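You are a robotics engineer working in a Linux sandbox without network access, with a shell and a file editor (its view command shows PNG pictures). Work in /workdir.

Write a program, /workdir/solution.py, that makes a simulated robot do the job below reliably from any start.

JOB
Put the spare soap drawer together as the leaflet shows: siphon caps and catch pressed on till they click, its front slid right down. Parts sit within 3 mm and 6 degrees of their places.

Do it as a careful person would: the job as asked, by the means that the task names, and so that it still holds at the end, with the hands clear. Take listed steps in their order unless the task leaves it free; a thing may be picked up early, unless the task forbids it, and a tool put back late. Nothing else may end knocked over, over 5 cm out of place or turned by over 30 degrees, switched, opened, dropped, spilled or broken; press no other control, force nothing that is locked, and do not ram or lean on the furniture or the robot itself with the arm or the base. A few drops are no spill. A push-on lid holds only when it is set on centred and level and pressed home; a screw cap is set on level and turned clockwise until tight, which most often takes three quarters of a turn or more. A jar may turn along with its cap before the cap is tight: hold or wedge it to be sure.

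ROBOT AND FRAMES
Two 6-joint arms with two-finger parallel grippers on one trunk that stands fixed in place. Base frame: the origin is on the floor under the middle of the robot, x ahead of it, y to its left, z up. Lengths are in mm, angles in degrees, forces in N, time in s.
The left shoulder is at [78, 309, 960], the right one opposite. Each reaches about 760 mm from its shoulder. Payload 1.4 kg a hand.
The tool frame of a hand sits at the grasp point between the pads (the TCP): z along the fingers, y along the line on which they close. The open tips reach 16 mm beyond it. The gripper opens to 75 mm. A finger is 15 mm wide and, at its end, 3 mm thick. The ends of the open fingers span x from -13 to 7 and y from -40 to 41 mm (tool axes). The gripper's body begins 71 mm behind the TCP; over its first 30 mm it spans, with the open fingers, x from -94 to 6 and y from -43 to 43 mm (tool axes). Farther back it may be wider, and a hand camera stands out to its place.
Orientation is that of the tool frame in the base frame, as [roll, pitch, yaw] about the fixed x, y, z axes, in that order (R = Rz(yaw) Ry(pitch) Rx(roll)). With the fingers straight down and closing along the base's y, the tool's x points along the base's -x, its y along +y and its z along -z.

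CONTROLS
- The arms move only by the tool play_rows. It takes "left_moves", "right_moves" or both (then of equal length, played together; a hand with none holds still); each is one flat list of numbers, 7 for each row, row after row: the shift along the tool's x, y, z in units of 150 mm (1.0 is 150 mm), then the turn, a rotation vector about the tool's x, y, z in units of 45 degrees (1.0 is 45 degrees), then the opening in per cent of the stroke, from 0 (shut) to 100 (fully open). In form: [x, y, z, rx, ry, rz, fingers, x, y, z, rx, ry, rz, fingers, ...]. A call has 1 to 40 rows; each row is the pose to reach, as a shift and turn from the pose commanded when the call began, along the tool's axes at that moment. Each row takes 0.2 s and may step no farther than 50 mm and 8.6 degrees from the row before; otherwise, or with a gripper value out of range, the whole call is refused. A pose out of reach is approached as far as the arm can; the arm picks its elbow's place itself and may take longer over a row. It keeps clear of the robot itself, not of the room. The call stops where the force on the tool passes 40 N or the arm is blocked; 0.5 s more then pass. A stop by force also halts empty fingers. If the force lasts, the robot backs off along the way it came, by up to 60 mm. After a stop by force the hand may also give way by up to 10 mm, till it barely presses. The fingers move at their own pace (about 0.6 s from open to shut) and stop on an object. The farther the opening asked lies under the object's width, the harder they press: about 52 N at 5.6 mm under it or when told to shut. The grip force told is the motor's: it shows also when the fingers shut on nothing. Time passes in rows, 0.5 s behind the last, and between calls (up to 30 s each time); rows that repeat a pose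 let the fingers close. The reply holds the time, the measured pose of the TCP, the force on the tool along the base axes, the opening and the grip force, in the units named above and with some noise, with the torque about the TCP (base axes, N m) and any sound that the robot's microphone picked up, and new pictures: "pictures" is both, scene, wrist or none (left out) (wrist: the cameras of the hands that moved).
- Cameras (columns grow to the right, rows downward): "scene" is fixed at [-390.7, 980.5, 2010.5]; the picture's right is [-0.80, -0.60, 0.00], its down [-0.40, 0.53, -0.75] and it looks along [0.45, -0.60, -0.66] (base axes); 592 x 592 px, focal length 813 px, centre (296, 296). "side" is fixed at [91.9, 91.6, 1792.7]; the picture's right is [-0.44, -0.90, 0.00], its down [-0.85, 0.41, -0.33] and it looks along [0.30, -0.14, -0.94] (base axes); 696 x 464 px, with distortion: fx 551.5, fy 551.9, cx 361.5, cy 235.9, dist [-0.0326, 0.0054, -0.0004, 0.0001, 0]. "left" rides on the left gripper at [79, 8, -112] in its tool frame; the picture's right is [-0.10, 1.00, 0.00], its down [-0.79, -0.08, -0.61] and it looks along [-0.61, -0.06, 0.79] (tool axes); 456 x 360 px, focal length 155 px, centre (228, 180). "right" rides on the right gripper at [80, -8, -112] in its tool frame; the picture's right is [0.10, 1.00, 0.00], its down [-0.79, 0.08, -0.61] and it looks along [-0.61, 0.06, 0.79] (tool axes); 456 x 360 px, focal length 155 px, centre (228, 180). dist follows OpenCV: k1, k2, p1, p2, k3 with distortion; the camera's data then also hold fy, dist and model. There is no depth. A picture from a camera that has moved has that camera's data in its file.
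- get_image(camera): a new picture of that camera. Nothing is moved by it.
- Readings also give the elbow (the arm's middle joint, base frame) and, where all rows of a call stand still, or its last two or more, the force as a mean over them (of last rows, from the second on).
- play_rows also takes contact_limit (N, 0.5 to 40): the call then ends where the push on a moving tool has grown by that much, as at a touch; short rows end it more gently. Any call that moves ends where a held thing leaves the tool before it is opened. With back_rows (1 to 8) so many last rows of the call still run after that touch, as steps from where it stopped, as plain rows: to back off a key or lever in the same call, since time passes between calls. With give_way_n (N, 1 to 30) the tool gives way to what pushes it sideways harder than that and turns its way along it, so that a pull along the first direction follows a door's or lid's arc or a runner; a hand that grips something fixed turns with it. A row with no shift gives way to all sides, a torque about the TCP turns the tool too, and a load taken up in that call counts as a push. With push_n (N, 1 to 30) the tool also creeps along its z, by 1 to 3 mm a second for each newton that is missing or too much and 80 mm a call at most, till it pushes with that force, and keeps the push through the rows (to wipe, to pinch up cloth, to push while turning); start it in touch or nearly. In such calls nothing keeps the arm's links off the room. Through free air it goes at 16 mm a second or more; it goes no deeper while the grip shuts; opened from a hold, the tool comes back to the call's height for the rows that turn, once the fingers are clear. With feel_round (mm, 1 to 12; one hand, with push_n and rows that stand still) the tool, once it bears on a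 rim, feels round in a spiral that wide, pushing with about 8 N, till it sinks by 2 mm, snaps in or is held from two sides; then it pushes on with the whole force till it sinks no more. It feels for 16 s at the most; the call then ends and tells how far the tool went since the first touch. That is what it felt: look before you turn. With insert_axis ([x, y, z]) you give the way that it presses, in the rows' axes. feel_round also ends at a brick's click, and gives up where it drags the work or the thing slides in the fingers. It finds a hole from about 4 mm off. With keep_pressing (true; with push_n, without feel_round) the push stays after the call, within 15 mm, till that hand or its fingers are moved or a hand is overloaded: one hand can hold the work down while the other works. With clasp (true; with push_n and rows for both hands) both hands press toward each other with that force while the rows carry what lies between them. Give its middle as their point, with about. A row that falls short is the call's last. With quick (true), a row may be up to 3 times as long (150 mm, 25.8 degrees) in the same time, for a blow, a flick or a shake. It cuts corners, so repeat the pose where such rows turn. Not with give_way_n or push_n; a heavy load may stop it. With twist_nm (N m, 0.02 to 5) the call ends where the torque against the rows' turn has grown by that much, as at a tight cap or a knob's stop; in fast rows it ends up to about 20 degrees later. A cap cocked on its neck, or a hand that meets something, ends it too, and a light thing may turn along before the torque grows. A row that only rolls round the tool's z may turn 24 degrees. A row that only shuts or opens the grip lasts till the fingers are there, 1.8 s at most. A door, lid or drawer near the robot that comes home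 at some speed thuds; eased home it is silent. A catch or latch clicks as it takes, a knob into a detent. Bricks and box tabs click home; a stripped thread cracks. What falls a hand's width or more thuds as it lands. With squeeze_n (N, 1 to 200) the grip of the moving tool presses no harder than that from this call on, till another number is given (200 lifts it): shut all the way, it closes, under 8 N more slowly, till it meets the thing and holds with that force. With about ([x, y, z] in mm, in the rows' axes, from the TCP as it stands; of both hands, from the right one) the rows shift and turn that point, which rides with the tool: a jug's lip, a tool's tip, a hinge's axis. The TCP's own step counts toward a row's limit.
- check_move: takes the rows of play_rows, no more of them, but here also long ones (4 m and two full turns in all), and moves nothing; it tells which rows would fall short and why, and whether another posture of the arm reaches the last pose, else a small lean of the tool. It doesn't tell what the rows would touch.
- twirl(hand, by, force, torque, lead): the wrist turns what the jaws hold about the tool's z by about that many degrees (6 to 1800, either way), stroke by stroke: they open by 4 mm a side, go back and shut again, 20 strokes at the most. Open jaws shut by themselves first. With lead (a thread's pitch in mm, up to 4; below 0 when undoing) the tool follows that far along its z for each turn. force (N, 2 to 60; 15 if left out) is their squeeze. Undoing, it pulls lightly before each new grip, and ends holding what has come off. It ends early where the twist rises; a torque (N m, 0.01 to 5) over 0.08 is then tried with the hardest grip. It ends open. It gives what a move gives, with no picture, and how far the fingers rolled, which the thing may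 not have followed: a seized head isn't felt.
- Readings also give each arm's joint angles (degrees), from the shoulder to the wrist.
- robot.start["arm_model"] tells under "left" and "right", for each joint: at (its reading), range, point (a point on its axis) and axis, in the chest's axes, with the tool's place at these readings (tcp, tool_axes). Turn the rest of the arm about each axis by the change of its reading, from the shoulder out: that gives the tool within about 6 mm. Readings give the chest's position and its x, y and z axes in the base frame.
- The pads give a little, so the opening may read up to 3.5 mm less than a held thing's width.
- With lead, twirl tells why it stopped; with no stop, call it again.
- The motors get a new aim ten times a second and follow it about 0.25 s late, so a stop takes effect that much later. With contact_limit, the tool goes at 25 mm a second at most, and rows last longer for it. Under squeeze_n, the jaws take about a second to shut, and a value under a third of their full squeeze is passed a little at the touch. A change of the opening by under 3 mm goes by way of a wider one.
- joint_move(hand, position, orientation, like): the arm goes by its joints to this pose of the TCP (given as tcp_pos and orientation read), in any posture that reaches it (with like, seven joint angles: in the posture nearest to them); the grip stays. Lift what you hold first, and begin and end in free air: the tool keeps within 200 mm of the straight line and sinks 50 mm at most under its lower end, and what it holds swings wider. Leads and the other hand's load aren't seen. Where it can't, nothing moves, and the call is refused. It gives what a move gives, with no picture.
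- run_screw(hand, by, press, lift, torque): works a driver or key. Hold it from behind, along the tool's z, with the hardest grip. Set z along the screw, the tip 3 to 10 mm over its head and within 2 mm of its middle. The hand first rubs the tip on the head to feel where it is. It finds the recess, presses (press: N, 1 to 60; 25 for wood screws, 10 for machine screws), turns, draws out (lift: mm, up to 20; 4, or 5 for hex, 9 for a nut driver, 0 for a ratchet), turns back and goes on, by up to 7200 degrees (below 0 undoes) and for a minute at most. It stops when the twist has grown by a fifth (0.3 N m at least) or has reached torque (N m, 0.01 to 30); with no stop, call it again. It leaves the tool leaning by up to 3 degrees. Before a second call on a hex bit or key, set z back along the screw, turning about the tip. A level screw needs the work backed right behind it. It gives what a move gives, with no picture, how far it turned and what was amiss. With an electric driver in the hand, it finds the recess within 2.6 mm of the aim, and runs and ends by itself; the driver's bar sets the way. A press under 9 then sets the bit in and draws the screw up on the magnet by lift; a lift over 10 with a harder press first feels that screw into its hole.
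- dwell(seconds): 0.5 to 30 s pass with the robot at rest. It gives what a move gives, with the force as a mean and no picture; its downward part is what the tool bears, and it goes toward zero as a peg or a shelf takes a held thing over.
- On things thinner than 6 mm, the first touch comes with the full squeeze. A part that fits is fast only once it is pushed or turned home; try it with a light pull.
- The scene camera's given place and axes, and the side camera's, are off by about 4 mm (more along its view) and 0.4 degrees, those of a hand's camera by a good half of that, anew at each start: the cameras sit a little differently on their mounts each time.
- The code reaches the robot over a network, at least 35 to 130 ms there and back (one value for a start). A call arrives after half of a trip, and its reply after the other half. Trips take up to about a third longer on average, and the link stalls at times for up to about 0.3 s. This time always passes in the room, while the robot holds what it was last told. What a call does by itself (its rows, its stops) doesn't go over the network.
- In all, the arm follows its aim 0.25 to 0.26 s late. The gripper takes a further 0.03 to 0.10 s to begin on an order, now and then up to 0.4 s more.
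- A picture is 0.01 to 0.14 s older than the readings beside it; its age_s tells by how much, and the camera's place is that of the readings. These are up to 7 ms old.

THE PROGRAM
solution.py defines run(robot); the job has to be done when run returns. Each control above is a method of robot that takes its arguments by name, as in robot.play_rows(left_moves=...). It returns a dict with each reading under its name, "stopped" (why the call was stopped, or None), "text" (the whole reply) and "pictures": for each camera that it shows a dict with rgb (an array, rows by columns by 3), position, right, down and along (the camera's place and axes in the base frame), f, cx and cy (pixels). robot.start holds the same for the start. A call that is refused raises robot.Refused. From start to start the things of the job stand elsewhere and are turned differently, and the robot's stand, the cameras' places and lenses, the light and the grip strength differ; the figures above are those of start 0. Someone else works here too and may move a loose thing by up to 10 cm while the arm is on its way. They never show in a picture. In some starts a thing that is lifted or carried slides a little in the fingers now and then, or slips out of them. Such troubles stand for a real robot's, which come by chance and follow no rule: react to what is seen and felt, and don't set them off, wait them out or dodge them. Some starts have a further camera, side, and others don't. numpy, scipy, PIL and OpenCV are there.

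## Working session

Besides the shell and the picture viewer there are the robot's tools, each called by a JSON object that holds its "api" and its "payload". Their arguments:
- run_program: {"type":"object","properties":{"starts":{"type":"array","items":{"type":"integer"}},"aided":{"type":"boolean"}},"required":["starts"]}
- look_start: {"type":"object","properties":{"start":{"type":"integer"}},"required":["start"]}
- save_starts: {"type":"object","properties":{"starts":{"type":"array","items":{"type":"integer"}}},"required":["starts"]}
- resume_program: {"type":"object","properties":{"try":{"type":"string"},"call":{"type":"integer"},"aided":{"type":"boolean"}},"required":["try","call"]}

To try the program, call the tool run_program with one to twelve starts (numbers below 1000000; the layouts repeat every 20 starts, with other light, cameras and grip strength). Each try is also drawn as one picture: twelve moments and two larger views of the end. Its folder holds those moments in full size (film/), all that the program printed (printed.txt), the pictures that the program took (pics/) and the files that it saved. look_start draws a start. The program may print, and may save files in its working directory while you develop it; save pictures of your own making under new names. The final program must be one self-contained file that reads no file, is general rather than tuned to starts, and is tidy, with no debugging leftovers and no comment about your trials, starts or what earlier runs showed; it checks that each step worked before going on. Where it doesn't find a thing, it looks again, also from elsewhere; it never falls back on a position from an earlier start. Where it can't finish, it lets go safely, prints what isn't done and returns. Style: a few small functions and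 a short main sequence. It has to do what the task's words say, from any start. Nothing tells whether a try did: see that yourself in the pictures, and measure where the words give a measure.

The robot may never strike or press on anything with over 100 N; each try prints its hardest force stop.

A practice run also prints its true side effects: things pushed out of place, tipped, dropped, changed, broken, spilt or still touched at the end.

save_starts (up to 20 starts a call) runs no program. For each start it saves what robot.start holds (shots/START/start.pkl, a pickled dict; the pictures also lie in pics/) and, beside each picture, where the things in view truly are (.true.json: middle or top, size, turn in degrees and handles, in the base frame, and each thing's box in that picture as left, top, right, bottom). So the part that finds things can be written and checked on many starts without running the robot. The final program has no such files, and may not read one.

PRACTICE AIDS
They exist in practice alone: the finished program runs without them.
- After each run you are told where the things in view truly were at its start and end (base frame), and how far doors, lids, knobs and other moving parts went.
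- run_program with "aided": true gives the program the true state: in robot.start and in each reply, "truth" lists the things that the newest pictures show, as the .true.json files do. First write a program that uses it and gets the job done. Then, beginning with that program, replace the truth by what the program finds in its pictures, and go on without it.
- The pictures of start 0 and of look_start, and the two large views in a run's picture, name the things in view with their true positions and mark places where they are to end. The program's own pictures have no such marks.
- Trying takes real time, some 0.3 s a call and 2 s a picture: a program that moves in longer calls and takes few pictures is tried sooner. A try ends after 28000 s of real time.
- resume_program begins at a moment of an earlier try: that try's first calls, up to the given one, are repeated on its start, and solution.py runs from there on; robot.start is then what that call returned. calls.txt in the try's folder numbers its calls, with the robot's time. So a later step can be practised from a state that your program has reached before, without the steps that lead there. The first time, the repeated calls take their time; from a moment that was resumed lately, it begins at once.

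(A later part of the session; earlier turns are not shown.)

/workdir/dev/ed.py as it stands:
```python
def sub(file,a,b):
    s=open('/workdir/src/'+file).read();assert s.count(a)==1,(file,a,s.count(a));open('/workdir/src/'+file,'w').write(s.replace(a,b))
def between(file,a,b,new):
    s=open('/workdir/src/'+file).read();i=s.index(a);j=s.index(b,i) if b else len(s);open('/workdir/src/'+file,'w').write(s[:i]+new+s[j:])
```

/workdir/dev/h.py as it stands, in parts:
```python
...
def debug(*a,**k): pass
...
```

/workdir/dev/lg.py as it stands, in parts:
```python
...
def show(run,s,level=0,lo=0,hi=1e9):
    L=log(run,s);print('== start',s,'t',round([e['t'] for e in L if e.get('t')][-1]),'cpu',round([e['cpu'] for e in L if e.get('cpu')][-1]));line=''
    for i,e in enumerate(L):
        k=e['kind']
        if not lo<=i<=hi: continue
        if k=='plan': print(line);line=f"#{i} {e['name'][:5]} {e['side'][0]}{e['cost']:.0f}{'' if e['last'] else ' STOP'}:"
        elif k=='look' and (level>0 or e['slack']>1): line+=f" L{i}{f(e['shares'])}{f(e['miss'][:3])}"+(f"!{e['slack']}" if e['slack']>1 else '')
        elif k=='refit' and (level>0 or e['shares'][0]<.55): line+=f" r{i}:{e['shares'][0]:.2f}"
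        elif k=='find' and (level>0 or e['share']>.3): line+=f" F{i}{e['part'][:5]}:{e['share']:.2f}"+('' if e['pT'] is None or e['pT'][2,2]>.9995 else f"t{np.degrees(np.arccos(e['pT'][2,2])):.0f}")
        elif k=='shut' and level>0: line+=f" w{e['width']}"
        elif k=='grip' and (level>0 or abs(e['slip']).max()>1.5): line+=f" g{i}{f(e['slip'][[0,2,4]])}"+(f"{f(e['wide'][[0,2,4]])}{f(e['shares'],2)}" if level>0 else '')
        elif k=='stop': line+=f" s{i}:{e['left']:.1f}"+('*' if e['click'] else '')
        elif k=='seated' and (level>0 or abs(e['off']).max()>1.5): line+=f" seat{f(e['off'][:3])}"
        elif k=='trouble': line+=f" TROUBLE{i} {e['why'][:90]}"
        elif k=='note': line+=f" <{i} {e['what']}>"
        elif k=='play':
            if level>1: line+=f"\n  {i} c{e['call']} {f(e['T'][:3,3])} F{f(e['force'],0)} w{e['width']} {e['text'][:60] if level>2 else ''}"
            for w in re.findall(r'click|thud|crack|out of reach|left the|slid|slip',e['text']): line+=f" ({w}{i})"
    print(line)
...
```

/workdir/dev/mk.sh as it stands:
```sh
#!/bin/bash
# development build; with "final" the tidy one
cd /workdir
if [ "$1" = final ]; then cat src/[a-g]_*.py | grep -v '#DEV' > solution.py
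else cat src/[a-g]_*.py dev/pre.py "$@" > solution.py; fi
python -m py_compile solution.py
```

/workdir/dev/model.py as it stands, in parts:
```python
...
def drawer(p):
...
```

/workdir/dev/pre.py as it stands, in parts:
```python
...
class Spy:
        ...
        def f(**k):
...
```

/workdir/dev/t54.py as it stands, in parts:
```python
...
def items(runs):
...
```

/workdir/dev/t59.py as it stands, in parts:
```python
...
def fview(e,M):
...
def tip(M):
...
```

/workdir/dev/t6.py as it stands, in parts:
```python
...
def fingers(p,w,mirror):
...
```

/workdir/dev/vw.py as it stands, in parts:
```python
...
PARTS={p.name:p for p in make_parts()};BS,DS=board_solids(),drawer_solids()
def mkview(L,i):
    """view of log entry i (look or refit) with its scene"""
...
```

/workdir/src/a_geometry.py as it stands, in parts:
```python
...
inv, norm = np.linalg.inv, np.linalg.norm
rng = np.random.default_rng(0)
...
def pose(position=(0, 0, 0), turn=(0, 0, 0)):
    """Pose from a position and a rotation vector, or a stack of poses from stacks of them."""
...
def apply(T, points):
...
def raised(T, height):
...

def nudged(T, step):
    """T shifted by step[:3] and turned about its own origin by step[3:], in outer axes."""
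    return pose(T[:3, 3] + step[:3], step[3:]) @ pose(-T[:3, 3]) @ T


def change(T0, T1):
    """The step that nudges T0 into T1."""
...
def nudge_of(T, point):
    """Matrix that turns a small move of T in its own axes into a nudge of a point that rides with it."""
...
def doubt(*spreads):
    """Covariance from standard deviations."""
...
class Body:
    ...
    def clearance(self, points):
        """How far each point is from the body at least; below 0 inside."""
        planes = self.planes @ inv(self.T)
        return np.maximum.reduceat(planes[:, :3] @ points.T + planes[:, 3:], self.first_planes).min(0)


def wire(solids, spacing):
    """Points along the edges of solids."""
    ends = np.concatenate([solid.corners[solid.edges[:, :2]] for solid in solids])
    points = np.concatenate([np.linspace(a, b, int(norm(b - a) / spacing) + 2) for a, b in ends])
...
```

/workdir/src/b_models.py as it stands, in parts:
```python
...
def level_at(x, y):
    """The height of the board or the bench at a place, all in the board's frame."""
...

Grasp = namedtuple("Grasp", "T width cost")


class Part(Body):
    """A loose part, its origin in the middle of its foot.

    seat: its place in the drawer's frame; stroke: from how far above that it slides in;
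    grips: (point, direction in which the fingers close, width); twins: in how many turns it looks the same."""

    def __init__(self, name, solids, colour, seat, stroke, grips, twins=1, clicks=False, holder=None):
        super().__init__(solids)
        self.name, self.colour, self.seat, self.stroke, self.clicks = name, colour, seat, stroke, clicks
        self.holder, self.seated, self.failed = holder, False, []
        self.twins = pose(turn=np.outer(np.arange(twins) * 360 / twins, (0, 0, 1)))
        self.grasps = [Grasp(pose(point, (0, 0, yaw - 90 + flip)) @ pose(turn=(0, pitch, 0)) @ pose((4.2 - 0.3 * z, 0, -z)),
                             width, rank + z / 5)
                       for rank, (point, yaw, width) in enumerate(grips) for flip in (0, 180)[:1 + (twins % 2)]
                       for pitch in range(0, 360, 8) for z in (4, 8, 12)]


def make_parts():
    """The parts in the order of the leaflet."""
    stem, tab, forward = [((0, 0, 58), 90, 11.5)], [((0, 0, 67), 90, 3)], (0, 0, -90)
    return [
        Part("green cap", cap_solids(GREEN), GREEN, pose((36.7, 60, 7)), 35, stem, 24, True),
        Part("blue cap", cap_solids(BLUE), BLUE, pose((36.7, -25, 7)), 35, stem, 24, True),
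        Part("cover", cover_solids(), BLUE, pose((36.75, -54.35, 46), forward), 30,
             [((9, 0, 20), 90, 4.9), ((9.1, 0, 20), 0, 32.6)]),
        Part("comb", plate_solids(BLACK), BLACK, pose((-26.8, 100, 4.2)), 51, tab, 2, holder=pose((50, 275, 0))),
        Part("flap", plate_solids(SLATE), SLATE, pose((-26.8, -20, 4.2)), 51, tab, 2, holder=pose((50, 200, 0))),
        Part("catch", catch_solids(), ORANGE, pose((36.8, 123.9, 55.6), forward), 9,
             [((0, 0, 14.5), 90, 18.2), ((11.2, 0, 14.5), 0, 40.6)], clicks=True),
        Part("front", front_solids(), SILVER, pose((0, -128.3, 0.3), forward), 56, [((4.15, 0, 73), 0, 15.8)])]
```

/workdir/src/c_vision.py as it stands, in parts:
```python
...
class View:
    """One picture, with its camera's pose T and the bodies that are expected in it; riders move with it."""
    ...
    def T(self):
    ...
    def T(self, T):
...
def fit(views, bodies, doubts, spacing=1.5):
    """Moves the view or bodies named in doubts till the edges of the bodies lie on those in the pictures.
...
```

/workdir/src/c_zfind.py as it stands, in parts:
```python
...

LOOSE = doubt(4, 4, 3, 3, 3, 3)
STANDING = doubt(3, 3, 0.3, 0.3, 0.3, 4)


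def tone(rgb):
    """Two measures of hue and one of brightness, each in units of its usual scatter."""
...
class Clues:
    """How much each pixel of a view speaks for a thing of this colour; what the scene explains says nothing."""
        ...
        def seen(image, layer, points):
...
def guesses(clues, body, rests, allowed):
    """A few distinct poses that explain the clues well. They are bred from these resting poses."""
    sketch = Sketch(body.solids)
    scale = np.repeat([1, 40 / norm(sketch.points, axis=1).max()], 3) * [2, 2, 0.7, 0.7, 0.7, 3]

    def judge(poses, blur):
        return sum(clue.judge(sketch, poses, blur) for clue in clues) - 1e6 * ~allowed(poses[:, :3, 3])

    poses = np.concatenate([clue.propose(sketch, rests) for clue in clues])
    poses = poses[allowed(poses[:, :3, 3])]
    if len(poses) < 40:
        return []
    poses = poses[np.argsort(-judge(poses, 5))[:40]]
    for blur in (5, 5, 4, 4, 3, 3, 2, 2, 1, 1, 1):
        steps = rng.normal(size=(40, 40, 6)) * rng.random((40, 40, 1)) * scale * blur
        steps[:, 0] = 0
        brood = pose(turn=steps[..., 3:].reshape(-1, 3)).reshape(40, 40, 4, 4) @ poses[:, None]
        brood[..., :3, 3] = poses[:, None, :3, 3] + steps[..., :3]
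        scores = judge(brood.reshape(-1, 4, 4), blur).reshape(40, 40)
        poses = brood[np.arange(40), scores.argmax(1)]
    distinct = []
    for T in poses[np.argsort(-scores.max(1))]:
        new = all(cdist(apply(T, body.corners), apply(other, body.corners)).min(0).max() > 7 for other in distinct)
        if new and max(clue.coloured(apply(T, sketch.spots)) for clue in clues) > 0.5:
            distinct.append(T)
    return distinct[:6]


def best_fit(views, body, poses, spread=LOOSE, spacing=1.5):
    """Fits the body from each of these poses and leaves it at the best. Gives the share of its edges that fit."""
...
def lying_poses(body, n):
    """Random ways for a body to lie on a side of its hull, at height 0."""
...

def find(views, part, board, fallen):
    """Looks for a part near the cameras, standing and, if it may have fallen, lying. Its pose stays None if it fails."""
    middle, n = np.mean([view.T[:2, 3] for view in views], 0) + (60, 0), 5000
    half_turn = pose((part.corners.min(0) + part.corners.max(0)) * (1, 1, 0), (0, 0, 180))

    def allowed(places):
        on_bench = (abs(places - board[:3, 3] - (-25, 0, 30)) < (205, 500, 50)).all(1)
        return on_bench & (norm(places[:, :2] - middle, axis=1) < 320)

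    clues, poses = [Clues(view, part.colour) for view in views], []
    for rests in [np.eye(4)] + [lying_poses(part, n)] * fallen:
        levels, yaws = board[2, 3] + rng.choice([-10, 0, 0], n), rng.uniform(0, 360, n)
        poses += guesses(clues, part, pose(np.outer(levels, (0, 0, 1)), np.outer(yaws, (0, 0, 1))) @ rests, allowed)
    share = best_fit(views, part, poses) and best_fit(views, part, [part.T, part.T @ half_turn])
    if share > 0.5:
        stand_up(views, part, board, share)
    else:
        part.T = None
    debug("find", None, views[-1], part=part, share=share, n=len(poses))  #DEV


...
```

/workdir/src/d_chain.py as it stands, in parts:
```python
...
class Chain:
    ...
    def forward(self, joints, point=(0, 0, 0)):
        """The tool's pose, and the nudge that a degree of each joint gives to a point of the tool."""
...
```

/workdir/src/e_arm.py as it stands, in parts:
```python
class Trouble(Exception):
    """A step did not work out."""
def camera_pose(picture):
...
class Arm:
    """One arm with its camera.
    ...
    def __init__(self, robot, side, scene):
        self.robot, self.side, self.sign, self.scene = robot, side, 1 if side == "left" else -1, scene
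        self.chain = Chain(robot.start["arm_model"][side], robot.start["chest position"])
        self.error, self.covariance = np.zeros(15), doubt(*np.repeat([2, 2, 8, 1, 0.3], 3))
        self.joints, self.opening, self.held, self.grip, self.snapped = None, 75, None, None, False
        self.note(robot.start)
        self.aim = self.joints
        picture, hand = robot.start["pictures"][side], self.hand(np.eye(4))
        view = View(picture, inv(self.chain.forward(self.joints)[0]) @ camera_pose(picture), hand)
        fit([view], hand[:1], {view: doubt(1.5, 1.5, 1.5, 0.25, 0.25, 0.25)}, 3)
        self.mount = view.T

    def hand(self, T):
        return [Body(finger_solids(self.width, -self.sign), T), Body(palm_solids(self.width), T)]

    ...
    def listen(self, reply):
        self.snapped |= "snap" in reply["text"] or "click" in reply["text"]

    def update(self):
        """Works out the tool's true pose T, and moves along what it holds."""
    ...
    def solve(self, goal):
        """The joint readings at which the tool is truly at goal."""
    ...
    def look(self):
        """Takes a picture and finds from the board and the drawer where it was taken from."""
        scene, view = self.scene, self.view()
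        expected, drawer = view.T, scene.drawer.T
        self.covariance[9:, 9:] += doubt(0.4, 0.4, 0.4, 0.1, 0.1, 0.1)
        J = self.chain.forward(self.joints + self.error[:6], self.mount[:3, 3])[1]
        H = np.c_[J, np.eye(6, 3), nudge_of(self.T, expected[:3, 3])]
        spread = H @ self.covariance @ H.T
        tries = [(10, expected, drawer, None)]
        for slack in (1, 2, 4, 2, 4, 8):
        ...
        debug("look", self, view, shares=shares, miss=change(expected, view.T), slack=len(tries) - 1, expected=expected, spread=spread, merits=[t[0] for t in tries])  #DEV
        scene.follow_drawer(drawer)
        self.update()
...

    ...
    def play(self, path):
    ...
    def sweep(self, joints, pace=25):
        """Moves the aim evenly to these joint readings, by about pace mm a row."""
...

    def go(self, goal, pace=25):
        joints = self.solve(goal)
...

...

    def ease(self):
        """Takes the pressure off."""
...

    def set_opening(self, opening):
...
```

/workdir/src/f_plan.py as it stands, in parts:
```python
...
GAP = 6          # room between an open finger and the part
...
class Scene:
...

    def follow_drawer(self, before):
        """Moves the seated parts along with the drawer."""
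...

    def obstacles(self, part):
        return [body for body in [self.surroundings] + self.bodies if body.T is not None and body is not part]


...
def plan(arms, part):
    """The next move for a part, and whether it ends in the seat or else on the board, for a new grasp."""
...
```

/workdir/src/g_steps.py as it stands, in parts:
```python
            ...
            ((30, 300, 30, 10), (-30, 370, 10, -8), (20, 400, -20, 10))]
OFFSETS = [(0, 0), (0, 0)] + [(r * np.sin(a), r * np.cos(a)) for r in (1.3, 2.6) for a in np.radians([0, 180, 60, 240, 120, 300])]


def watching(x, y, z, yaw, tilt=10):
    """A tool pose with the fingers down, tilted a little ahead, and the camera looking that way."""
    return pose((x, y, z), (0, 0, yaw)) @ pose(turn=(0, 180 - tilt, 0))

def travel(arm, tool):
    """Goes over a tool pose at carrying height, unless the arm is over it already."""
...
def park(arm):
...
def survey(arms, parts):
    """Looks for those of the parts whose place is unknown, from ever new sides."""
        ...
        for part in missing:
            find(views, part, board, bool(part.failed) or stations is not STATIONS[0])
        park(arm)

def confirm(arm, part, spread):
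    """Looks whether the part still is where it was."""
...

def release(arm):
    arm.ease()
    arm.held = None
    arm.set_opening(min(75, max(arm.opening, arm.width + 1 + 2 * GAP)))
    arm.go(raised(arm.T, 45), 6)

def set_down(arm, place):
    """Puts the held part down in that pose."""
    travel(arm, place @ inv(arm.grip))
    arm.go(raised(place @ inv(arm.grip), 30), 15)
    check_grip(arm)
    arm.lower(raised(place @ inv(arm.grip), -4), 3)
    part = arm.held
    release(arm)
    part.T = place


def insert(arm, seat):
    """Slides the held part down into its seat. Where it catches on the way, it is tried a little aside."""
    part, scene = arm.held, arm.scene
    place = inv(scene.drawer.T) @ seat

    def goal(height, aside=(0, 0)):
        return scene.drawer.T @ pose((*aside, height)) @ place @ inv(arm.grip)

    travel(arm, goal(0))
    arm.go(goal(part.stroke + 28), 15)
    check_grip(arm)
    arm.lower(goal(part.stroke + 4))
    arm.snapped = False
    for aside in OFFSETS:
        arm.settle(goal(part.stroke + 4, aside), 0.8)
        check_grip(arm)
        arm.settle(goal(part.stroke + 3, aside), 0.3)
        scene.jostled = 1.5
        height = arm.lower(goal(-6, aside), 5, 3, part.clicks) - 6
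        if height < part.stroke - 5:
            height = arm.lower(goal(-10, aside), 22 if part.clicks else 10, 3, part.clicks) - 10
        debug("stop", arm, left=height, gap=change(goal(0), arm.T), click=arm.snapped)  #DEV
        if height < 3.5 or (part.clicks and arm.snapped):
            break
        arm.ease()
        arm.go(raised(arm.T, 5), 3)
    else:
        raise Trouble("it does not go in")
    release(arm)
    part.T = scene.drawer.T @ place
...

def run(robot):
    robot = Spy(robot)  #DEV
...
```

```bash
cd /workdir/dev; cp -r ../src ../src_015; python - <<'E'
from ed import *
sub('a_geometry.py','''def nudged(T, step):''','''def upright(T):
    """T with z straight up and its y still pointing the same way on the level."""
    return pose(T[:3, 3], (0, 0, np.degrees(np.arctan2(-T[0, 1], T[1, 1]))))


def nudged(T, step):''')
sub('a_geometry.py','''        return np.maximum.reduceat(planes[:, :3] @ points.T + planes[:, 3:], self.first_planes).min(0)
''','''        return np.maximum.reduceat(planes[:, :3] @ points.T + planes[:, 3:], self.first_planes).min(0)

    def apart(self, T0, T1):
        """How far two poses of the body differ at its worst corner. A turn that looks the same counts as none."""
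        return cdist(apply(T0, self.corners), apply(T1, self.corners)).min(0).max()
''')
sub('b_models.py','''Grasp = namedtuple("Grasp", "T width cost")
''','''Grasp = namedtuple("Grasp", "T width cost")
LOOSE, STANDING, FIXED = doubt(4, 4, 3, 3, 3, 3), doubt(3, 3, 0.3, 0.3, 0.3, 4), doubt(1, 0.3, 0.3, 0.3, 0.3, 0.3)
''')
sub('b_models.py','''    seat: its place in the drawer's frame; stroke: from how far above that it slides in;
    grips: (point, direction in which the fingers close, width); twins: in how many turns it looks the same."""

    def __init__(self, name, solids, colour, seat, stroke, grips, twins=1, clicks=False, holder=None):
        super().__init__(solids)
        self.name, self.colour, self.seat, self.stroke, self.clicks = name, colour, seat, stroke, clicks
        self.holder, self.seated, self.failed = holder, False, []
''','''    seat: its place in the drawer's frame; stroke: from how far above that it slides in;
    grips: (point, direction in which the fingers close, width); twins: in how many turns it looks the same;
    push: the force that sends it home; holder: its slot in the board's frame."""

    def __init__(self, name, solids, colour, seat, stroke, grips, twins=1, push=10, clicks=False, holder=None):
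        super().__init__(solids)
        self.name, self.colour, self.seat, self.stroke = name, colour, seat, stroke
        self.push, self.clicks, self.holder = push, clicks, holder
        self.doubt, self.seated, self.failed = FIXED, False, []
''')
sub('b_models.py','pose((36.7, 60, 7)), 35, stem, 24, True)','pose((36.7, 60, 7)), 35, stem, 24, push=22, clicks=True)')
sub('b_models.py','pose((36.7, -25, 7)), 35, stem, 24, True)','pose((36.7, -25, 7)), 35, stem, 24, push=22, clicks=True)')
sub('c_zfind.py','''LOOSE = doubt(4, 4, 3, 3, 3, 3)
STANDING = doubt(3, 3, 0.3, 0.3, 0.3, 4)


''','')
sub('c_zfind.py','new = all(cdist(apply(T, body.corners), apply(other, body.corners)).min(0).max() > 7 for other in distinct)','new = all(body.apart(T, other) > 7 for other in distinct)')
between('c_zfind.py','def find(',None,'''def find(views, part, scene, fallen):
    """Looks for a part near the cameras, standing and, if it may have fallen, lying. Its pose stays None if it fails."""
    board, middle, n = scene.board.T, np.mean([view.T[:2, 3] for view in views], 0) + (60, 0), 5000
    half_turn = pose((part.corners.min(0) + part.corners.max(0)) * (1, 1, 0), (0, 0, 180))

    def allowed(places):
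        on_bench = (abs(places - board[:3, 3] - (-25, 0, 30)) < (205, 500, 50)).all(1)
        return on_bench & (norm(places[:, :2] - middle, axis=1) < 320)

    clues, poses = [Clues(view, part.colour) for view in views], scene.slots(part) * bool(part.failed)
    for rests in [np.eye(4)] + [lying_poses(part, n)] * fallen:
        levels, yaws = board[2, 3] + rng.choice([-10, 0, 0], n), rng.uniform(0, 360, n)
        poses += guesses(clues, part, pose(np.outer(levels, (0, 0, 1)), np.outer(yaws, (0, 0, 1))) @ rests, allowed)
    share = best_fit(views, part, poses) and best_fit(views, part, [part.T, part.T @ half_turn])
    if share > 0.5:
        come_to_rest(views, part, scene, share)
    else:
        part.T = None
    debug("find", None, views[-1], part=part, share=share, n=len(poses))  #DEV


def come_to_rest(views, part, scene, share):
    """Takes a part to sit in a slot or to stand level if that fits about as well as the pose that was found."""
    found, slots = part.T, scene.slots(part)
    x, y, _ = found[:3, 3] - scene.board.T[:3, 3]
    level = raised(upright(found), scene.board.T[2, 3] + level_at(x, y) - found[2, 3])
    part.seated = not part.clicks and part.apart(found, slots[0]) < 3
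    for place, part.doubt, within in [(slot, FIXED, 4) for slot in slots] + [(level, STANDING, 12)]:
        if part.apart(found, place) < within and best_fit(views, part, [place], 4 * part.doubt) > share - 0.15:
            return
    part.T, part.doubt = found, LOOSE
''')
between('f_plan.py','    def follow_drawer(','    def obstacles','''    def slots(self, part):
        """The poses of a part in its seat and, if it has one, in its holder."""
        return [self.drawer.T @ part.seat] + ([] if part.holder is None else [self.board.T @ part.holder])

    def follow_drawer(self):
        """Moves the seated parts along with the drawer."""
        for part in self.parts:
            if part.seated:
                part.T = self.drawer.T @ part.seat

''')
sub('e_arm.py','self.joints, self.opening, self.held, self.grip, self.snapped = None, 75, None, None, False','self.joints, self.opening, self.held, self.grip, self.gripped = None, 75, None, None, None')
between('e_arm.py','        picture, hand = robot.start["pictures"]','    def hand(','''        self.mount = self.find_mount(robot.start["pictures"][side])

    def find_mount(self, picture):
        """The camera's pose in the tool frame, from where it shows the fingers."""
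        hand, spread = self.hand(np.eye(4)), doubt(2, 2, 2, 0.25, 0.25, 0.25)
        view = View(picture, inv(self.chain.forward(self.joints)[0]) @ camera_pose(picture), hand)
        best_fit([view], hand[0], pose(rng.normal(0, 2, (8, 3))), spread, 3)
        best_fit([view], hand[0], [pose(hand[0].T[:3, 3])], spread, 3)
        return inv(hand[0].T) @ view.T

''')
sub('e_arm.py','''        self.snapped |= "snap" in reply["text"] or "click" in reply["text"]
''','''        """A part that clicks is home once it has been heard to."""
        if self.held and self.held.clicks and ("snap" in reply["text"] or "click" in reply["text"]):
            self.held.seated = True
''')
sub('e_arm.py','        expected, drawer = view.T, scene.drawer.T\n','        expected = view.T\n')
sub('e_arm.py','tries = [(10, expected, drawer, None)]','tries = [(10, expected, scene.drawer.T, None)]')
sub('e_arm.py','scene.follow_drawer(drawer)','scene.follow_drawer()')
between('e_arm.py','    def go(self','    def ease(','''    def reach(self, goal):
        joints = self.solve(goal)
        if np.isnan(joints).any():
            raise Trouble("out of reach")
        return joints

    def go(self, goal, pace=25):
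        self.sweep(self.reach(goal), pace)

    def steer(self, goal, rise=None):
        """Closes most of the gap to goal; with rise, the aim goes up by that much whatever the gap in height.

        In free air the aim skips the play that friction gives the shoulder when it reverses."""
        step = np.clip(0.7 * change(self.T, goal), -8, 8)
        step[2] = step[2] if rise is None else rise
        turns = self.reach(nudged(self.T, step)) - self.joints
        lag = (self.aim - self.joints)[1]
        if abs(turns[1]) > 0.08 and -0.7 < lag < 1 and self.force[2] < 3:
            turns[1] += max(0.35 - lag, 0) if turns[1] > 0 else -0.7 - lag
        self.play(np.linspace(self.aim, self.aim + turns, 5)[1:])

    def settle(self, goal, within=0.4):
        """Brings the tool to goal through free air, more exactly sideways than in height."""
        for _ in range(7):
            gap = change(self.T, goal)
            there = norm(gap[:2]) < within and abs(gap[2]) < 1 + within and norm(gap[3:]) < 1.5 * within
            if there or (self.force[2] > 7 and gap[2] < 0):
                break
            self.steer(goal)
        debug("settle", self, gap=change(self.T, goal), steps=_)  #DEV
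        if norm(change(self.T, goal)[:3]) > 3.5:
            raise Trouble("the hand is caught on something")

    def lower(self, path, end, force=4, stride=4):
        """Follows the poses path(height) down to end, till the tool bears with that force, or till a click.

        Gives the height reached."""
        height, stalls = self.T[2, 3] - path(0)[2, 3], 0
        while height > end + 0.7 and stalls < 8 + 2 * min(self.force[2], force) and not (self.held and self.held.seated):
            step, before = np.clip((height - end) / 2, 1.5, stride), height
            self.steer(path(height - step), -step)
            height = self.T[2, 3] - path(0)[2, 3]
            stalls = max(0, stalls + 1 - 3 * (before - height) / step)
            if self.force[2] > force and (before - height < step / 2 or self.force[2] > force + 8):
                break
        return height

''')
between('g_steps.py','OFFSETS = ','\n\ndef watching','''OFFSETS = [(0, 0), (0, 0), (1.4, 0), (-1.4, 0), (0, 1.4), (0, -1.4), (2.8, 0), (-2.8, 0)]   # along the view, across it
''')
sub('g_steps.py','find(views, part, board, bool','find(views, part, arm.scene, bool')
between('g_steps.py','def confirm(','def release(','''def confirm(arm, part):
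    """Looks whether the part still is where it was."""
    view, before = arm.look(), part.T
    lever = nudge_of(pose(view.T[:3, 3]), before[:3, 3])
    spread = part.doubt + lever @ view.doubt @ lever.T
    share = best_fit([view], part, [before], spread)
    if share < 0.6 and part.doubt is not FIXED:
        share = best_fit([view], part, [part.T, before, before], spread + LOOSE)
    debug("refit", None, view, part=part, shares=[share])  #DEV
    if share < (0.3 if part.doubt is FIXED else 0.42) or norm(change(before, part.T)[:3]) > 15:
        raise Trouble("it is not where it was")


def sharpen(arm, part):
    """Improves the part's pose from close by, if enough of it can be seen."""
    view, before = arm.view(), part.T
    share = best_fit([view], part, [before], part.doubt / 9 + doubt(0.8, 0.8, 0.8, 0.2, 0.2, 0.2), 1)
    debug("look", arm, view, shares=[1, 1], miss=np.zeros(6), slack=0)  #DEV
    debug("refit", None, view, part=part, shares=[share], moved=change(before, part.T))  #DEV
    if share < 0.55:
        part.T = before


def check_grip(arm):
    """Looks how the held part sits in the fingers: much as it was gripped, or else slid down and turned."""
    view, part, results = arm.look(), arm.held, []
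    for slide, spreads, handicap in ((0, (2, 0.5, 0.7, 0.3, 0.5, 0.3), 0), (6, (1.2, 0.5, 1.5, 0.5, 6, 0.5), 0.1)):
        part.T = start = raised(arm.T @ arm.gripped, -slide)
        lever = nudge_of(upright(arm.T), start[:3, 3])
        spread = lever @ doubt(*spreads) @ lever.T + doubt(0, 0, 0, 0, 0, 4 * part.clicks)   # round parts can spin
        share = fit([view], [part], {part: spread}, 1).shares[0]
        step = change(start, part.T)
        results.append((share - handicap - 0.01 * step @ inv(spread) @ step, inv(arm.T) @ part.T))
        shares = [share] if not slide else shares + [share]  #DEV
    arm.grip = max(results, key=lambda result: result[0])[1]
    debug("grip", arm, slip=change(arm.gripped, arm.grip), wide=change(arm.gripped, results[1][1]), shares=shares, slid=arm.grip is results[1][1])  #DEV
    if arm.grip is results[1][1]:
        arm.gripped = arm.grip
    arm.update()
    debug("refit", None, view, part=part, shares=[shares[arm.grip is results[1][1]]])  #DEV


def pick(part, move):
    """Comes down on the part in the plane of the fingers, grips it and lifts it."""
    arm, tool = move.arm, inv(part.T) @ move.start
    up = (0, 0, 1) - move.start[2, 1] * move.start[:3, 1]
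    clear = apply(part.T, part.corners)[:, 2].max() + 20 - move.start[2, 3]

    def path(height):
        return pose(up * height / up[2]) @ part.T @ tool

    arm.opening = min(75, move.grasp.width + 2 * GAP)
    travel(arm, move.start)
    arm.go(path(clear + 20))
    confirm(arm, part)
    arm.go(path(clear + 2), 6)
    arm.settle(path(clear + 2), 1.2)
    if arm.lower(path, 5, stride=6) > 8:
        raise Trouble("a finger came down on something")
    sharpen(arm, part)
    arm.settle(path(4), 1)
    arm.lower(path, 0)
    arm.settle(path(0))
    off = change(np.eye(4), inv(path(0)) @ arm.T) * [1, 0, 1, 0, 1, 0]
    arm.set_opening(0)
    debug("shut", arm, off=off)  #DEV
    if not max(move.grasp.width - 4.5, 1.2) < arm.width < move.grasp.width + 1:
        raise Trouble("the fingers missed it")
    arm.held = part
    arm.grip = arm.gripped = inv(move.grasp.T @ pose(off[:3], off[3:]))
    arm.go(raised(arm.T, 30), 5)


''')
between('g_steps.py','def set_down(','def run(','''def set_down(arm, place):
    """Puts the held part down in that pose."""
    def path(height):
        return raised(place @ inv(arm.grip), height)

    travel(arm, path(0))
    arm.go(path(30), 15)
    check_grip(arm)
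    arm.lower(path, -4, 3)
    part = arm.held
    release(arm)
    part.T = place


def insert(arm, seat):
    """Slides the held part down into its seat. Where it catches on the way, it is tried a little aside."""
    part, scene = arm.held, arm.scene
    place, aside = inv(scene.drawer.T) @ seat, (0, 0)

    def path(height):
        tool = scene.drawer.T @ place @ inv(arm.grip)
        return pose(upright(tool)[:3, :3] @ (*aside, height)) @ tool

    travel(arm, path(0))
    arm.go(path(part.stroke + 28), 15)
    check_grip(arm)
    arm.lower(path, part.stroke + 5)
    for aside in OFFSETS:
        arm.settle(path(part.stroke + 5), 0.8)
        check_grip(arm)
        arm.settle(path(part.stroke + 4), 0.3)
        scene.jostled = 1.5
        height = arm.lower(path, -6, 5, 3)
        if height < part.stroke / 3 + 2:
            height = arm.lower(path, -10, part.push, 3)
        debug("stop", arm, left=height, gap=change(path(0), arm.T), click=part.seated)  #DEV
        if part.seated if part.clicks else height < 3.5:
            return release(arm)
        arm.ease()
        arm.go(raised(arm.T, 5), 3)
    raise Trouble("it does not go in")


def check_seat(arm, part):
    """Looks whether the part has stayed right down in its seat."""
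    view, scene = arm.look(), arm.scene
    part.T = seat = scene.drawer.T @ part.seat
    share = best_fit([view], part, [seat, raised(seat, 5)], doubt(0.5, 0.5, 2, 1, 1, 0.5), 1)
    debug("refit", None, view, part=part, shares=[share])  #DEV
    debug("seated", arm, off=change(seat, part.T), apart=part.apart(seat, part.T))  #DEV
    part.seated, scene.jostled = part.seated or (share > 0.45 and part.apart(seat, part.T) < 3), 0.5
    if not part.seated:
        raise Trouble("it is not seen in its place")


def recover(arm, origin):
    """Frees the hand after a mishap. A loose part that it still holds goes back to where it came from."""
    with suppress(Trouble):
        if arm.held and arm.width > 1 and not arm.held.seated:
            arm.ease()
            return set_down(arm, origin)
    with suppress(Trouble):
        release(arm)


def assemble(arms, part):
    """Brings one part into its seat, by way of a stop where it needs a new grasp."""
    for _ in range(9):
        arms[0].scene.follow_drawer()
        for arm in arms:
            park(arm)
        survey(arms, [part])
        if part.seated:
            return
        if part.T is None:
            raise Trouble(f"the {part.name} was not found")
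        move, last = plan(arms, part)
        debug("plan", move.arm, name=part.name, last=last, cost=move.cost)  #DEV
        origin, end = part.T, move.end @ inv(move.grasp.T)
        try:
            pick(part, move)
            if last:
                insert(move.arm, end)
                check_seat(move.arm, part)
            else:
                set_down(move.arm, end)
                part.doubt = STANDING
        except Trouble as trouble:
            debug("trouble", move.arm, why=str(trouble))  #DEV
            recover(move.arm, origin)
            part.failed.append(move.start)
            part.T = None
            arms = sorted(arms, key=lambda arm: arm is not move.arm)
    raise Trouble(f"the {part.name} would not go into its place")


''')
E
cat > t60.py <<'E'
# mount fit and seat check offline
from t54 import *
from t59 import fview,tip
class R: pass
for run in (14,15):
    for d in sorted(glob.glob(f'/workdir/runs/{run:03d}_*')):
        s=int(d.split('start')[-1]);L=log(run,s);r=R();r.start=L[0]['start'];line=f'{s} '
        for side in ('left','right'):
            M=Arm(r,side,None).mount;E=[e for e in L if e['kind']=='look' and e['side']==side and e['width']>70][:3];X=[]
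            for e in E:
                v,hand=fview(e,M);fit([v],hand[:1],{v:doubt(1.5,1.5,1.5,.25,.25,.25)},3);X.append(tip(v.T)-tip(M))
            line+=f(M[:3,3])+f(np.median(X,0))+' '
        for i,e in enumerate(L):
            if e['kind']=='seated' and 'cap' not in L[i-1]['part'] and 'catch' not in L[i-1]['part']:
                v=mkview(L,i-1);b=v.named[L[i-1]['part']];seat=v.scene[1].T@PARTS[L[i-1]['part']].seat if 0 else v.scene[1].T@[p for p in make_parts() if p.name==L[i-1]['part']][0].seat
                for dz in (0,-6):
                    S=raised(seat,dz);sh=best_fit([v],b,[S,raised(S,5)],doubt(.5,.5,2,1,1,.5),1);line+=(f" {L[i-1]['part'][:2]} " if dz==0 else '/')+f"{sh:.2f},{b.apart(S,b.T):.1f}"
        print(line)
E
python t60.py
```

```text
Traceback (most recent call last):
  File "/workdir/dev/t60.py", line 11, in <module>
    v,hand=fview(e,M);fit([v],hand[:1],{v:doubt(1.5,1.5,1.5,.25,.25,.25)},3);X.append(tip(v.T)-tip(M))
           ~~~~~^^^^^
  File "/workdir/dev/t59.py", line 3, in fview
    hand=[Body(finger_solids(e['width'],1 if e['side']=='right' else -1),np.eye(4)),Body(PALM,np.eye(4))]
                                                                                         ^^^^
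NameError: name 'PALM' is not defined
```

```bash
cd /workdir/dev; sed -i "s/Body(PALM,np.eye(4))/Body(palm_solids(e['width']),np.eye(4))/" t59.py; python t60.py
```

```text
170 [76.1 8.5 -108.7][-0.1 -0.0 0.2] [77.7 -8.3 -108.8][0.1 0.1 -0.2]  co 0.76,1.4/0.77,7.1 co 0.79,3.8/0.82,0.9 fl 0.91,0.9/0.87,5.2 fr 0.88,1.7/0.88,7.3
40 [78.0 8.9 -108.7][-0.0 -0.0 0.1] [81.0 -6.7 -114.5][0.0 -0.1 0.2]  co 0.83,1.6/0.84,7.4 co 0.77,0.3/0.76,0.7 fl 0.73,3.6/0.82,5.0 fr 0.77,2.3/0.76,8.2
43 [78.0 7.6 -111.8][0.0 -0.0 -0.0] [78.3 -9.4 -108.2][0.1 0.0 -0.1]  co 0.68,5.2/0.62,2.3 co 0.67,4.6/0.73,5.7 fl 0.76,4.7/0.78,1.1 fr 0.76,2.4/0.78,6.9
56 [79.7 7.2 -111.9][0.0 -0.0 0.1] [82.9 -8.6 -112.6][0.0 0.1 -0.2]  co 0.74,1.2/0.72,6.4 co 0.77,0.3/0.77,5.2 fl 0.68,0.7/0.65,5.9 fr 0.78,1.9/0.78,7.8
1001 [77.8 7.9 -110.4][0.0 -0.0 0.2] [80.8 -7.3 -113.5][-0.0 -0.0 0.0]  co 0.80,7.5/0.83,6.4 co 0.74,4.2/0.81,1.0 fl 0.79,2.2/0.73,5.5 fr 0.74,2.0/0.75,7.5
1002 [80.8 6.0 -112.9][-0.0 -0.0 0.0] [80.4 -8.8 -111.3][0.0 -0.0 -0.1] 
1004 [78.8 6.4 -111.9][-0.1 -0.0 0.1] [80.6 -8.0 -111.9][-0.1 0.0 -0.1] 
1005 [79.0 8.7 -108.0][0.0 0.0 0.0] [79.3 -7.5 -111.8][0.1 -0.0 -0.1]  co 0.86,5.0/0.88,6.8 co 0.79,4.4/0.77,5.2 fl 0.69,3.9/0.73,0.7 fr 0.78,2.0/0.78,7.0
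1006 [79.8 5.1 -112.1][-0.1 -0.0 0.1] [77.2 -8.6 -109.4][0.0 0.0 -0.1]  co 0.67,4.9/0.72,6.5 co 0.80,4.7/0.84,5.3 fl 0.82,4.4/0.85,1.4 fr 0.79,1.8/0.79,7.3
1007 [85.6 12.8 -113.6][-0.0 -0.0 0.3] [79.7 -5.8 -112.2][0.0 0.0 -0.1]  co 0.81,5.4/0.76,4.9
1009 [77.9 9.2 -109.6][0.1 -0.0 -0.1] [80.3 -7.2 -111.2][-0.0 -0.1 0.1]  co 0.85,2.3/0.84,6.6 co 0.83,4.9/0.84,5.4 fl 0.82,4.7/0.87,2.4
1011 [79.4 7.5 -112.4][0.1 0.0 -0.1] [83.2 -8.5 -117.1][-0.0 0.0 -0.1]  co 0.79,1.3/0.79,4.7 co 0.85,4.4/0.81,1.1 fl 0.75,0.9/0.81,1.0 fr 0.76,2.7/0.75,8.0
1012 [77.3 5.2 -110.7][-0.0 -0.1 0.0] [80.7 -7.8 -112.1][-0.0 -0.0 0.0]  co 0.74,4.1/0.66,4.8 co 0.88,4.9/0.88,5.9 fl 0.62,0.5/0.61,5.3 fl 0.70,4.3/0.88,1.6 fr 0.67,2.1/0.68,7.6
1013 [80.8 8.4 -110.1][0.0 -0.0 0.2] [79.7 -7.6 -109.7][0.0 -0.1 0.1]  co 0.84,1.1/0.86,7.6 co 0.85,4.5/0.83,5.2 fl 0.78,1.4/0.78,0.9 fr 0.75,6.5/0.75,7.9
1014 [76.3 7.2 -108.5][-0.0 -0.1 0.0] [81.4 -7.5 -112.9][-0.1 -0.3 0.5]  co 0.71,4.1/0.72,3.0 co 0.78,4.1/0.84,4.8 fl 0.74,4.4/0.80,5.5 fr 0.78,2.7/0.78,7.7
1015 [80.6 5.1 -109.8][0.0 0.0 -0.0] [83.0 -7.9 -112.3][0.0 -0.0 0.1]  co 0.84,1.6/0.81,5.7 co 0.85,4.4/0.89,4.9 fl 0.76,4.5/0.73,5.4 fr 0.79,1.7/0.79,7.4
```

```bash
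cd /workdir/dev; cat > t61.py <<'E'
from t54 import *
R={}
for run in map(int,sys.argv[1].split(',')):
  for d in sorted(glob.glob(f'/workdir/runs/{run:03d}_*')):
    s=int(d.split('start')[-1]);L=log(run,s)
    for i,e in enumerate(L):
        if e['kind']=='plan': name=e['name']
        if e['kind']=='stop' and e['left']<13:
            j=i-1
            while L[j]['kind']=='play' and L[j]['force'][2]>3: j-=1
            R.setdefault(name[-3:],[]).append(f"{e['left']+L[j]['T'][2,3]-e['T'][2,3]:.1f}/{e['left']:.1f}/{e['left']+L[i+1]['T'][2,3]-e['T'][2,3]:.1f}")
for k,x in R.items(): print(k,' '.join(x))
E
python t61.py 14,15
```

```text
cap 3.3/-0.6/0.6 1.3/-0.5/0.4 0.6/-2.4/-0.4 1.2/-1.7/0.7 -0.5/-3.6/-2.0 -0.0/-2.0/-0.6 -0.4/-0.4/-0.0 2.8/-1.5/0.7 1.3/-1.0/0.1 0.5/-1.1/-0.1 -1.7/-3.4/-1.6 0.4/-2.1/-0.2 -0.4/-3.1/-0.9 -1.4/-3.7/-2.3 -0.1/-2.6/-0.2 -0.6/-2.9/-1.4 2.6/0.8/1.8 0.0/-2.2/-0.3 -0.2/-3.3/-0.8 -0.5/-0.5/-0.3 4.9/-0.3/1.9 1.2/-1.4/0.4 -0.6/-2.2/-0.8 0.5/-1.8/-0.2 -0.1/-2.8/-0.6 -1.5/-3.5/-1.9 -0.1/-2.2/-0.6 0.7/-1.2/0.1 0.5/-1.5/-0.6 -0.4/-2.0/-1.0
ver 8.3/7.2/8.1 -0.8/-1.4/-0.3 -0.7/-2.1/-0.1 7.5/5.8/8.0 5.1/1.4/3.8 -1.6/-2.9/-1.2 -1.0/-1.8/-0.8 6.3/4.3/6.0 -2.7/-4.6/-1.9 6.5/4.9/7.2 -1.7/-3.4/-1.1 13.3/11.1/12.9 4.6/1.4/3.6 -2.0/-4.1/-1.6 -3.2/-4.3/-2.0 -1.4/-2.4/-0.3 -1.0/-2.9/-0.2 6.7/-2.9/-0.7 -1.1/-2.3/-0.7
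omb 0.3/-2.8/-1.1 -0.7/-1.6/0.5 4.7/-0.7/0.4 -0.5/-1.3/-0.3 0.4/-1.1/0.6 -0.3/-1.7/-0.0 -0.3/-1.4/0.5 -0.9/-2.5/-0.3 2.7/1.5/2.8 -0.0/-0.6/0.2 0.1/-0.9/0.6 -0.9/-2.2/-0.6 2.3/-0.9/-0.0
lap -0.2/-0.6/-0.4 -0.8/-2.6/-0.3 1.5/-1.5/-0.1 0.1/-1.1/0.7 -0.9/-2.4/-0.2 -0.2/-2.3/2.1 -0.7/-2.6/-0.8 0.0/-1.9/0.1 -0.3/-2.4/-0.4 -0.1/-1.2/0.5 -3.7/-4.7/-3.7 -0.1/-1.8/1.2 0.1/-2.2/-0.5 3.0/-0.9/0.1
tch -1.4/-1.4/-1.0 4.3/4.7/5.7 5.1/4.2/5.9 4.3/-6.5/-3.9 -0.7/-0.7/-0.4 -0.3/-0.3/0.1 9.9/9.4/10.3 9.4/9.3/10.0 10.4/9.9/10.8 9.5/9.4/10.0 -3.4/-3.4/-2.9 -1.3/-1.3/-0.6 0.4/0.4/1.1 3.1/-3.9/3.1 -2.4/-6.2/-2.2 -1.5/-2.4/-1.2 -0.8/-1.9/-1.2 2.3/0.5/0.8 -0.7/-0.7/-0.8
ont 2.5/1.0/1.6 0.6/-1.3/0.6 1.4/0.5/1.2 1.7/0.5/2.3 1.7/0.7/1.5 0.3/-1.2/0.4 4.2/1.2/3.1 0.9/-0.6/1.1 3.0/2.1/2.8 2.2/0.5/2.4 1.9/0.2/1.7 1.4/-0.0/1.3
```

```bash
cd /workdir/dev; python - <<'E'
from ed import *
sub('e_arm.py','pose(rng.normal(0, 2, (8, 3)))','pose(rng.normal(0, 3, (12, 3)))')
sub('b_models.py','((11.2, 0, 14.5), 0, 40.6)], clicks=True)','((11.2, 0, 14.5), 0, 40.6)], push=15, clicks=True)')
sub('b_models.py','pose((0, -128.3, 0.3), forward), 56','pose((0, -128.3, 0.9), forward), 55.5')
between('g_steps.py','        height = arm.lower(path, -6, 5, 3)','def recover','''        if arm.lower(path, -6, 5, 3) < part.stroke / 3 + 2:
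            arm.lower(path, -10, part.push, 3)
        arm.ease()
        debug("stop", arm, left=arm.T[2, 3] - path(0)[2, 3], gap=change(path(0), arm.T), click=part.seated)  #DEV
        if part.seated if part.clicks else arm.T[2, 3] - path(0)[2, 3] < 3.3:
            return release(arm)
        arm.go(raised(arm.T, 5), 3)
    raise Trouble("it does not go in")


def check_seat(arm, part):
    """Looks whether the part has stayed in its seat."""
    view, scene = arm.look(), arm.scene
    share = best_fit([view], part, [scene.drawer.T @ part.seat] * 2, doubt(1, 1, 1, 1, 1, 1))
    debug("refit", None, view, part=part, shares=[share])  #DEV
    debug("seated", arm, off=change(scene.drawer.T @ part.seat, part.T))  #DEV
    part.seated, scene.jostled = part.seated or share > 0.45, 0.5
    if not part.seated:
        raise Trouble("it is not seen in its place")


''')
sub('g_steps.py','''def release(arm):
    arm.ease()
    arm.held = None''','''def release(arm):
    arm.held = None''')
sub('g_steps.py','''    arm.lower(path, -4, 3)
''','''    arm.lower(path, -4, 3)
    arm.ease()
''')
between('g_steps.py','def recover','def assemble','''def recover(arm, origin):
    """Frees the hand after a mishap. A loose part that it still holds goes back to where it came from."""
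    with suppress(Trouble):
        arm.ease()
        if arm.held and arm.width > 1 and not arm.held.seated:
            return set_down(arm, origin)
    with suppress(Trouble):
        release(arm)


''')
sub('g_steps.py','[scene.drawer.T @ part.seat] * 2,','[scene.drawer.T @ part.seat],')
E
python - <<'E'
import re
s=open('/workdir/dev/lg.py').read()
s=s.replace("elif k=='grip' and (level>0 or abs(e['slip']).max()>1.5): line+=f\" g{i}","elif k=='settle' and (norm(e['gap'][:3])>2.5 or level>0 and e['steps']==6): line+=f\" U{i}{f(e['gap'][:3])}\"\n        elif k=='grip' and (level>0 or abs(e['slip'][[0,2,4]]).max()>2): line+=f\" {'G' if e.get('slid') else 'g'}{i}")
open('/workdir/dev/lg.py','w').write(s)
E
./mk.sh; cd ..; sed -n '/^def insert/,/^def assemble/p' solution.py
```

```text
def insert(arm, seat):
    """Slides the held part down into its seat. Where it catches on the way, it is tried a little aside."""
    part, scene = arm.held, arm.scene
    place, aside = inv(scene.drawer.T) @ seat, (0, 0)

    def path(height):
        tool = scene.drawer.T @ place @ inv(arm.grip)
        return pose(upright(tool)[:3, :3] @ (*aside, height)) @ tool

    travel(arm, path(0))
    arm.go(path(part.stroke + 28), 15)
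    check_grip(arm)
    arm.lower(path, part.stroke + 5)
    for aside in OFFSETS:
        arm.settle(path(part.stroke + 5), 0.8)
        check_grip(arm)
        arm.settle(path(part.stroke + 4), 0.3)
        scene.jostled = 1.5
        if arm.lower(path, -6, 5, 3) < part.stroke / 3 + 2:
            arm.lower(path, -10, part.push, 3)
        arm.ease()
        debug("stop", arm, left=arm.T[2, 3] - path(0)[2, 3], gap=change(path(0), arm.T), click=part.seated)  #DEV
        if part.seated if part.clicks else arm.T[2, 3] - path(0)[2, 3] < 3.3:
            return release(arm)
        arm.go(raised(arm.T, 5), 3)
    raise Trouble("it does not go in")


def check_seat(arm, part):
    """Looks whether the part has stayed in its seat."""
    view, scene = arm.look(), arm.scene
    share = best_fit([view], part, [scene.drawer.T @ part.seat], doubt(1, 1, 1, 1, 1, 1))
    debug("refit", None, view, part=part, shares=[share])  #DEV
    debug("seated", arm, off=change(scene.drawer.T @ part.seat, part.T))  #DEV
    part.seated, scene.jostled = part.seated or share > 0.45, 0.5
    if not part.seated:
        raise Trouble("it is not seen in its place")


def recover(arm, origin):
    """Frees the hand after a mishap. A loose part that it still holds goes back to where it came from."""
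    with suppress(Trouble):
        arm.ease()
        if arm.held and arm.width > 1 and not arm.held.seated:
            return set_down(arm, origin)
    with suppress(Trouble):
        release(arm)


def assemble(arms, part):
```

```bash
cd /workdir/dev; python - <<'E'
from ed import *
sub('g_steps.py','''        debug("stop", arm, left=arm.T[2, 3] - path(0)[2, 3], gap=change(path(0), arm.T), click=part.seated)  #DEV
        if part.seated if part.clicks else arm.T[2, 3] - path(0)[2, 3] < 3.3:
            return release(arm)
        arm.go(raised(arm.T, 5), 3)
''','''        height = arm.T[2, 3] - path(0)[2, 3]
        debug("stop", arm, left=height, gap=change(path(0), arm.T), click=part.seated)  #DEV
        if part.seated if part.clicks else height < 3.3:
            return release(arm)
        arm.go(raised(arm.T, max(5, part.stroke + 8 - height)), 3)
''')
sub('g_steps.py','arm.set_opening(min(75, max(arm.opening, arm.width + 1 + 2 * GAP)))','arm.set_opening(arm.opening or min(75, arm.width + 1 + 2 * GAP))')
E
./mk.sh
```

```text
(no output)
```

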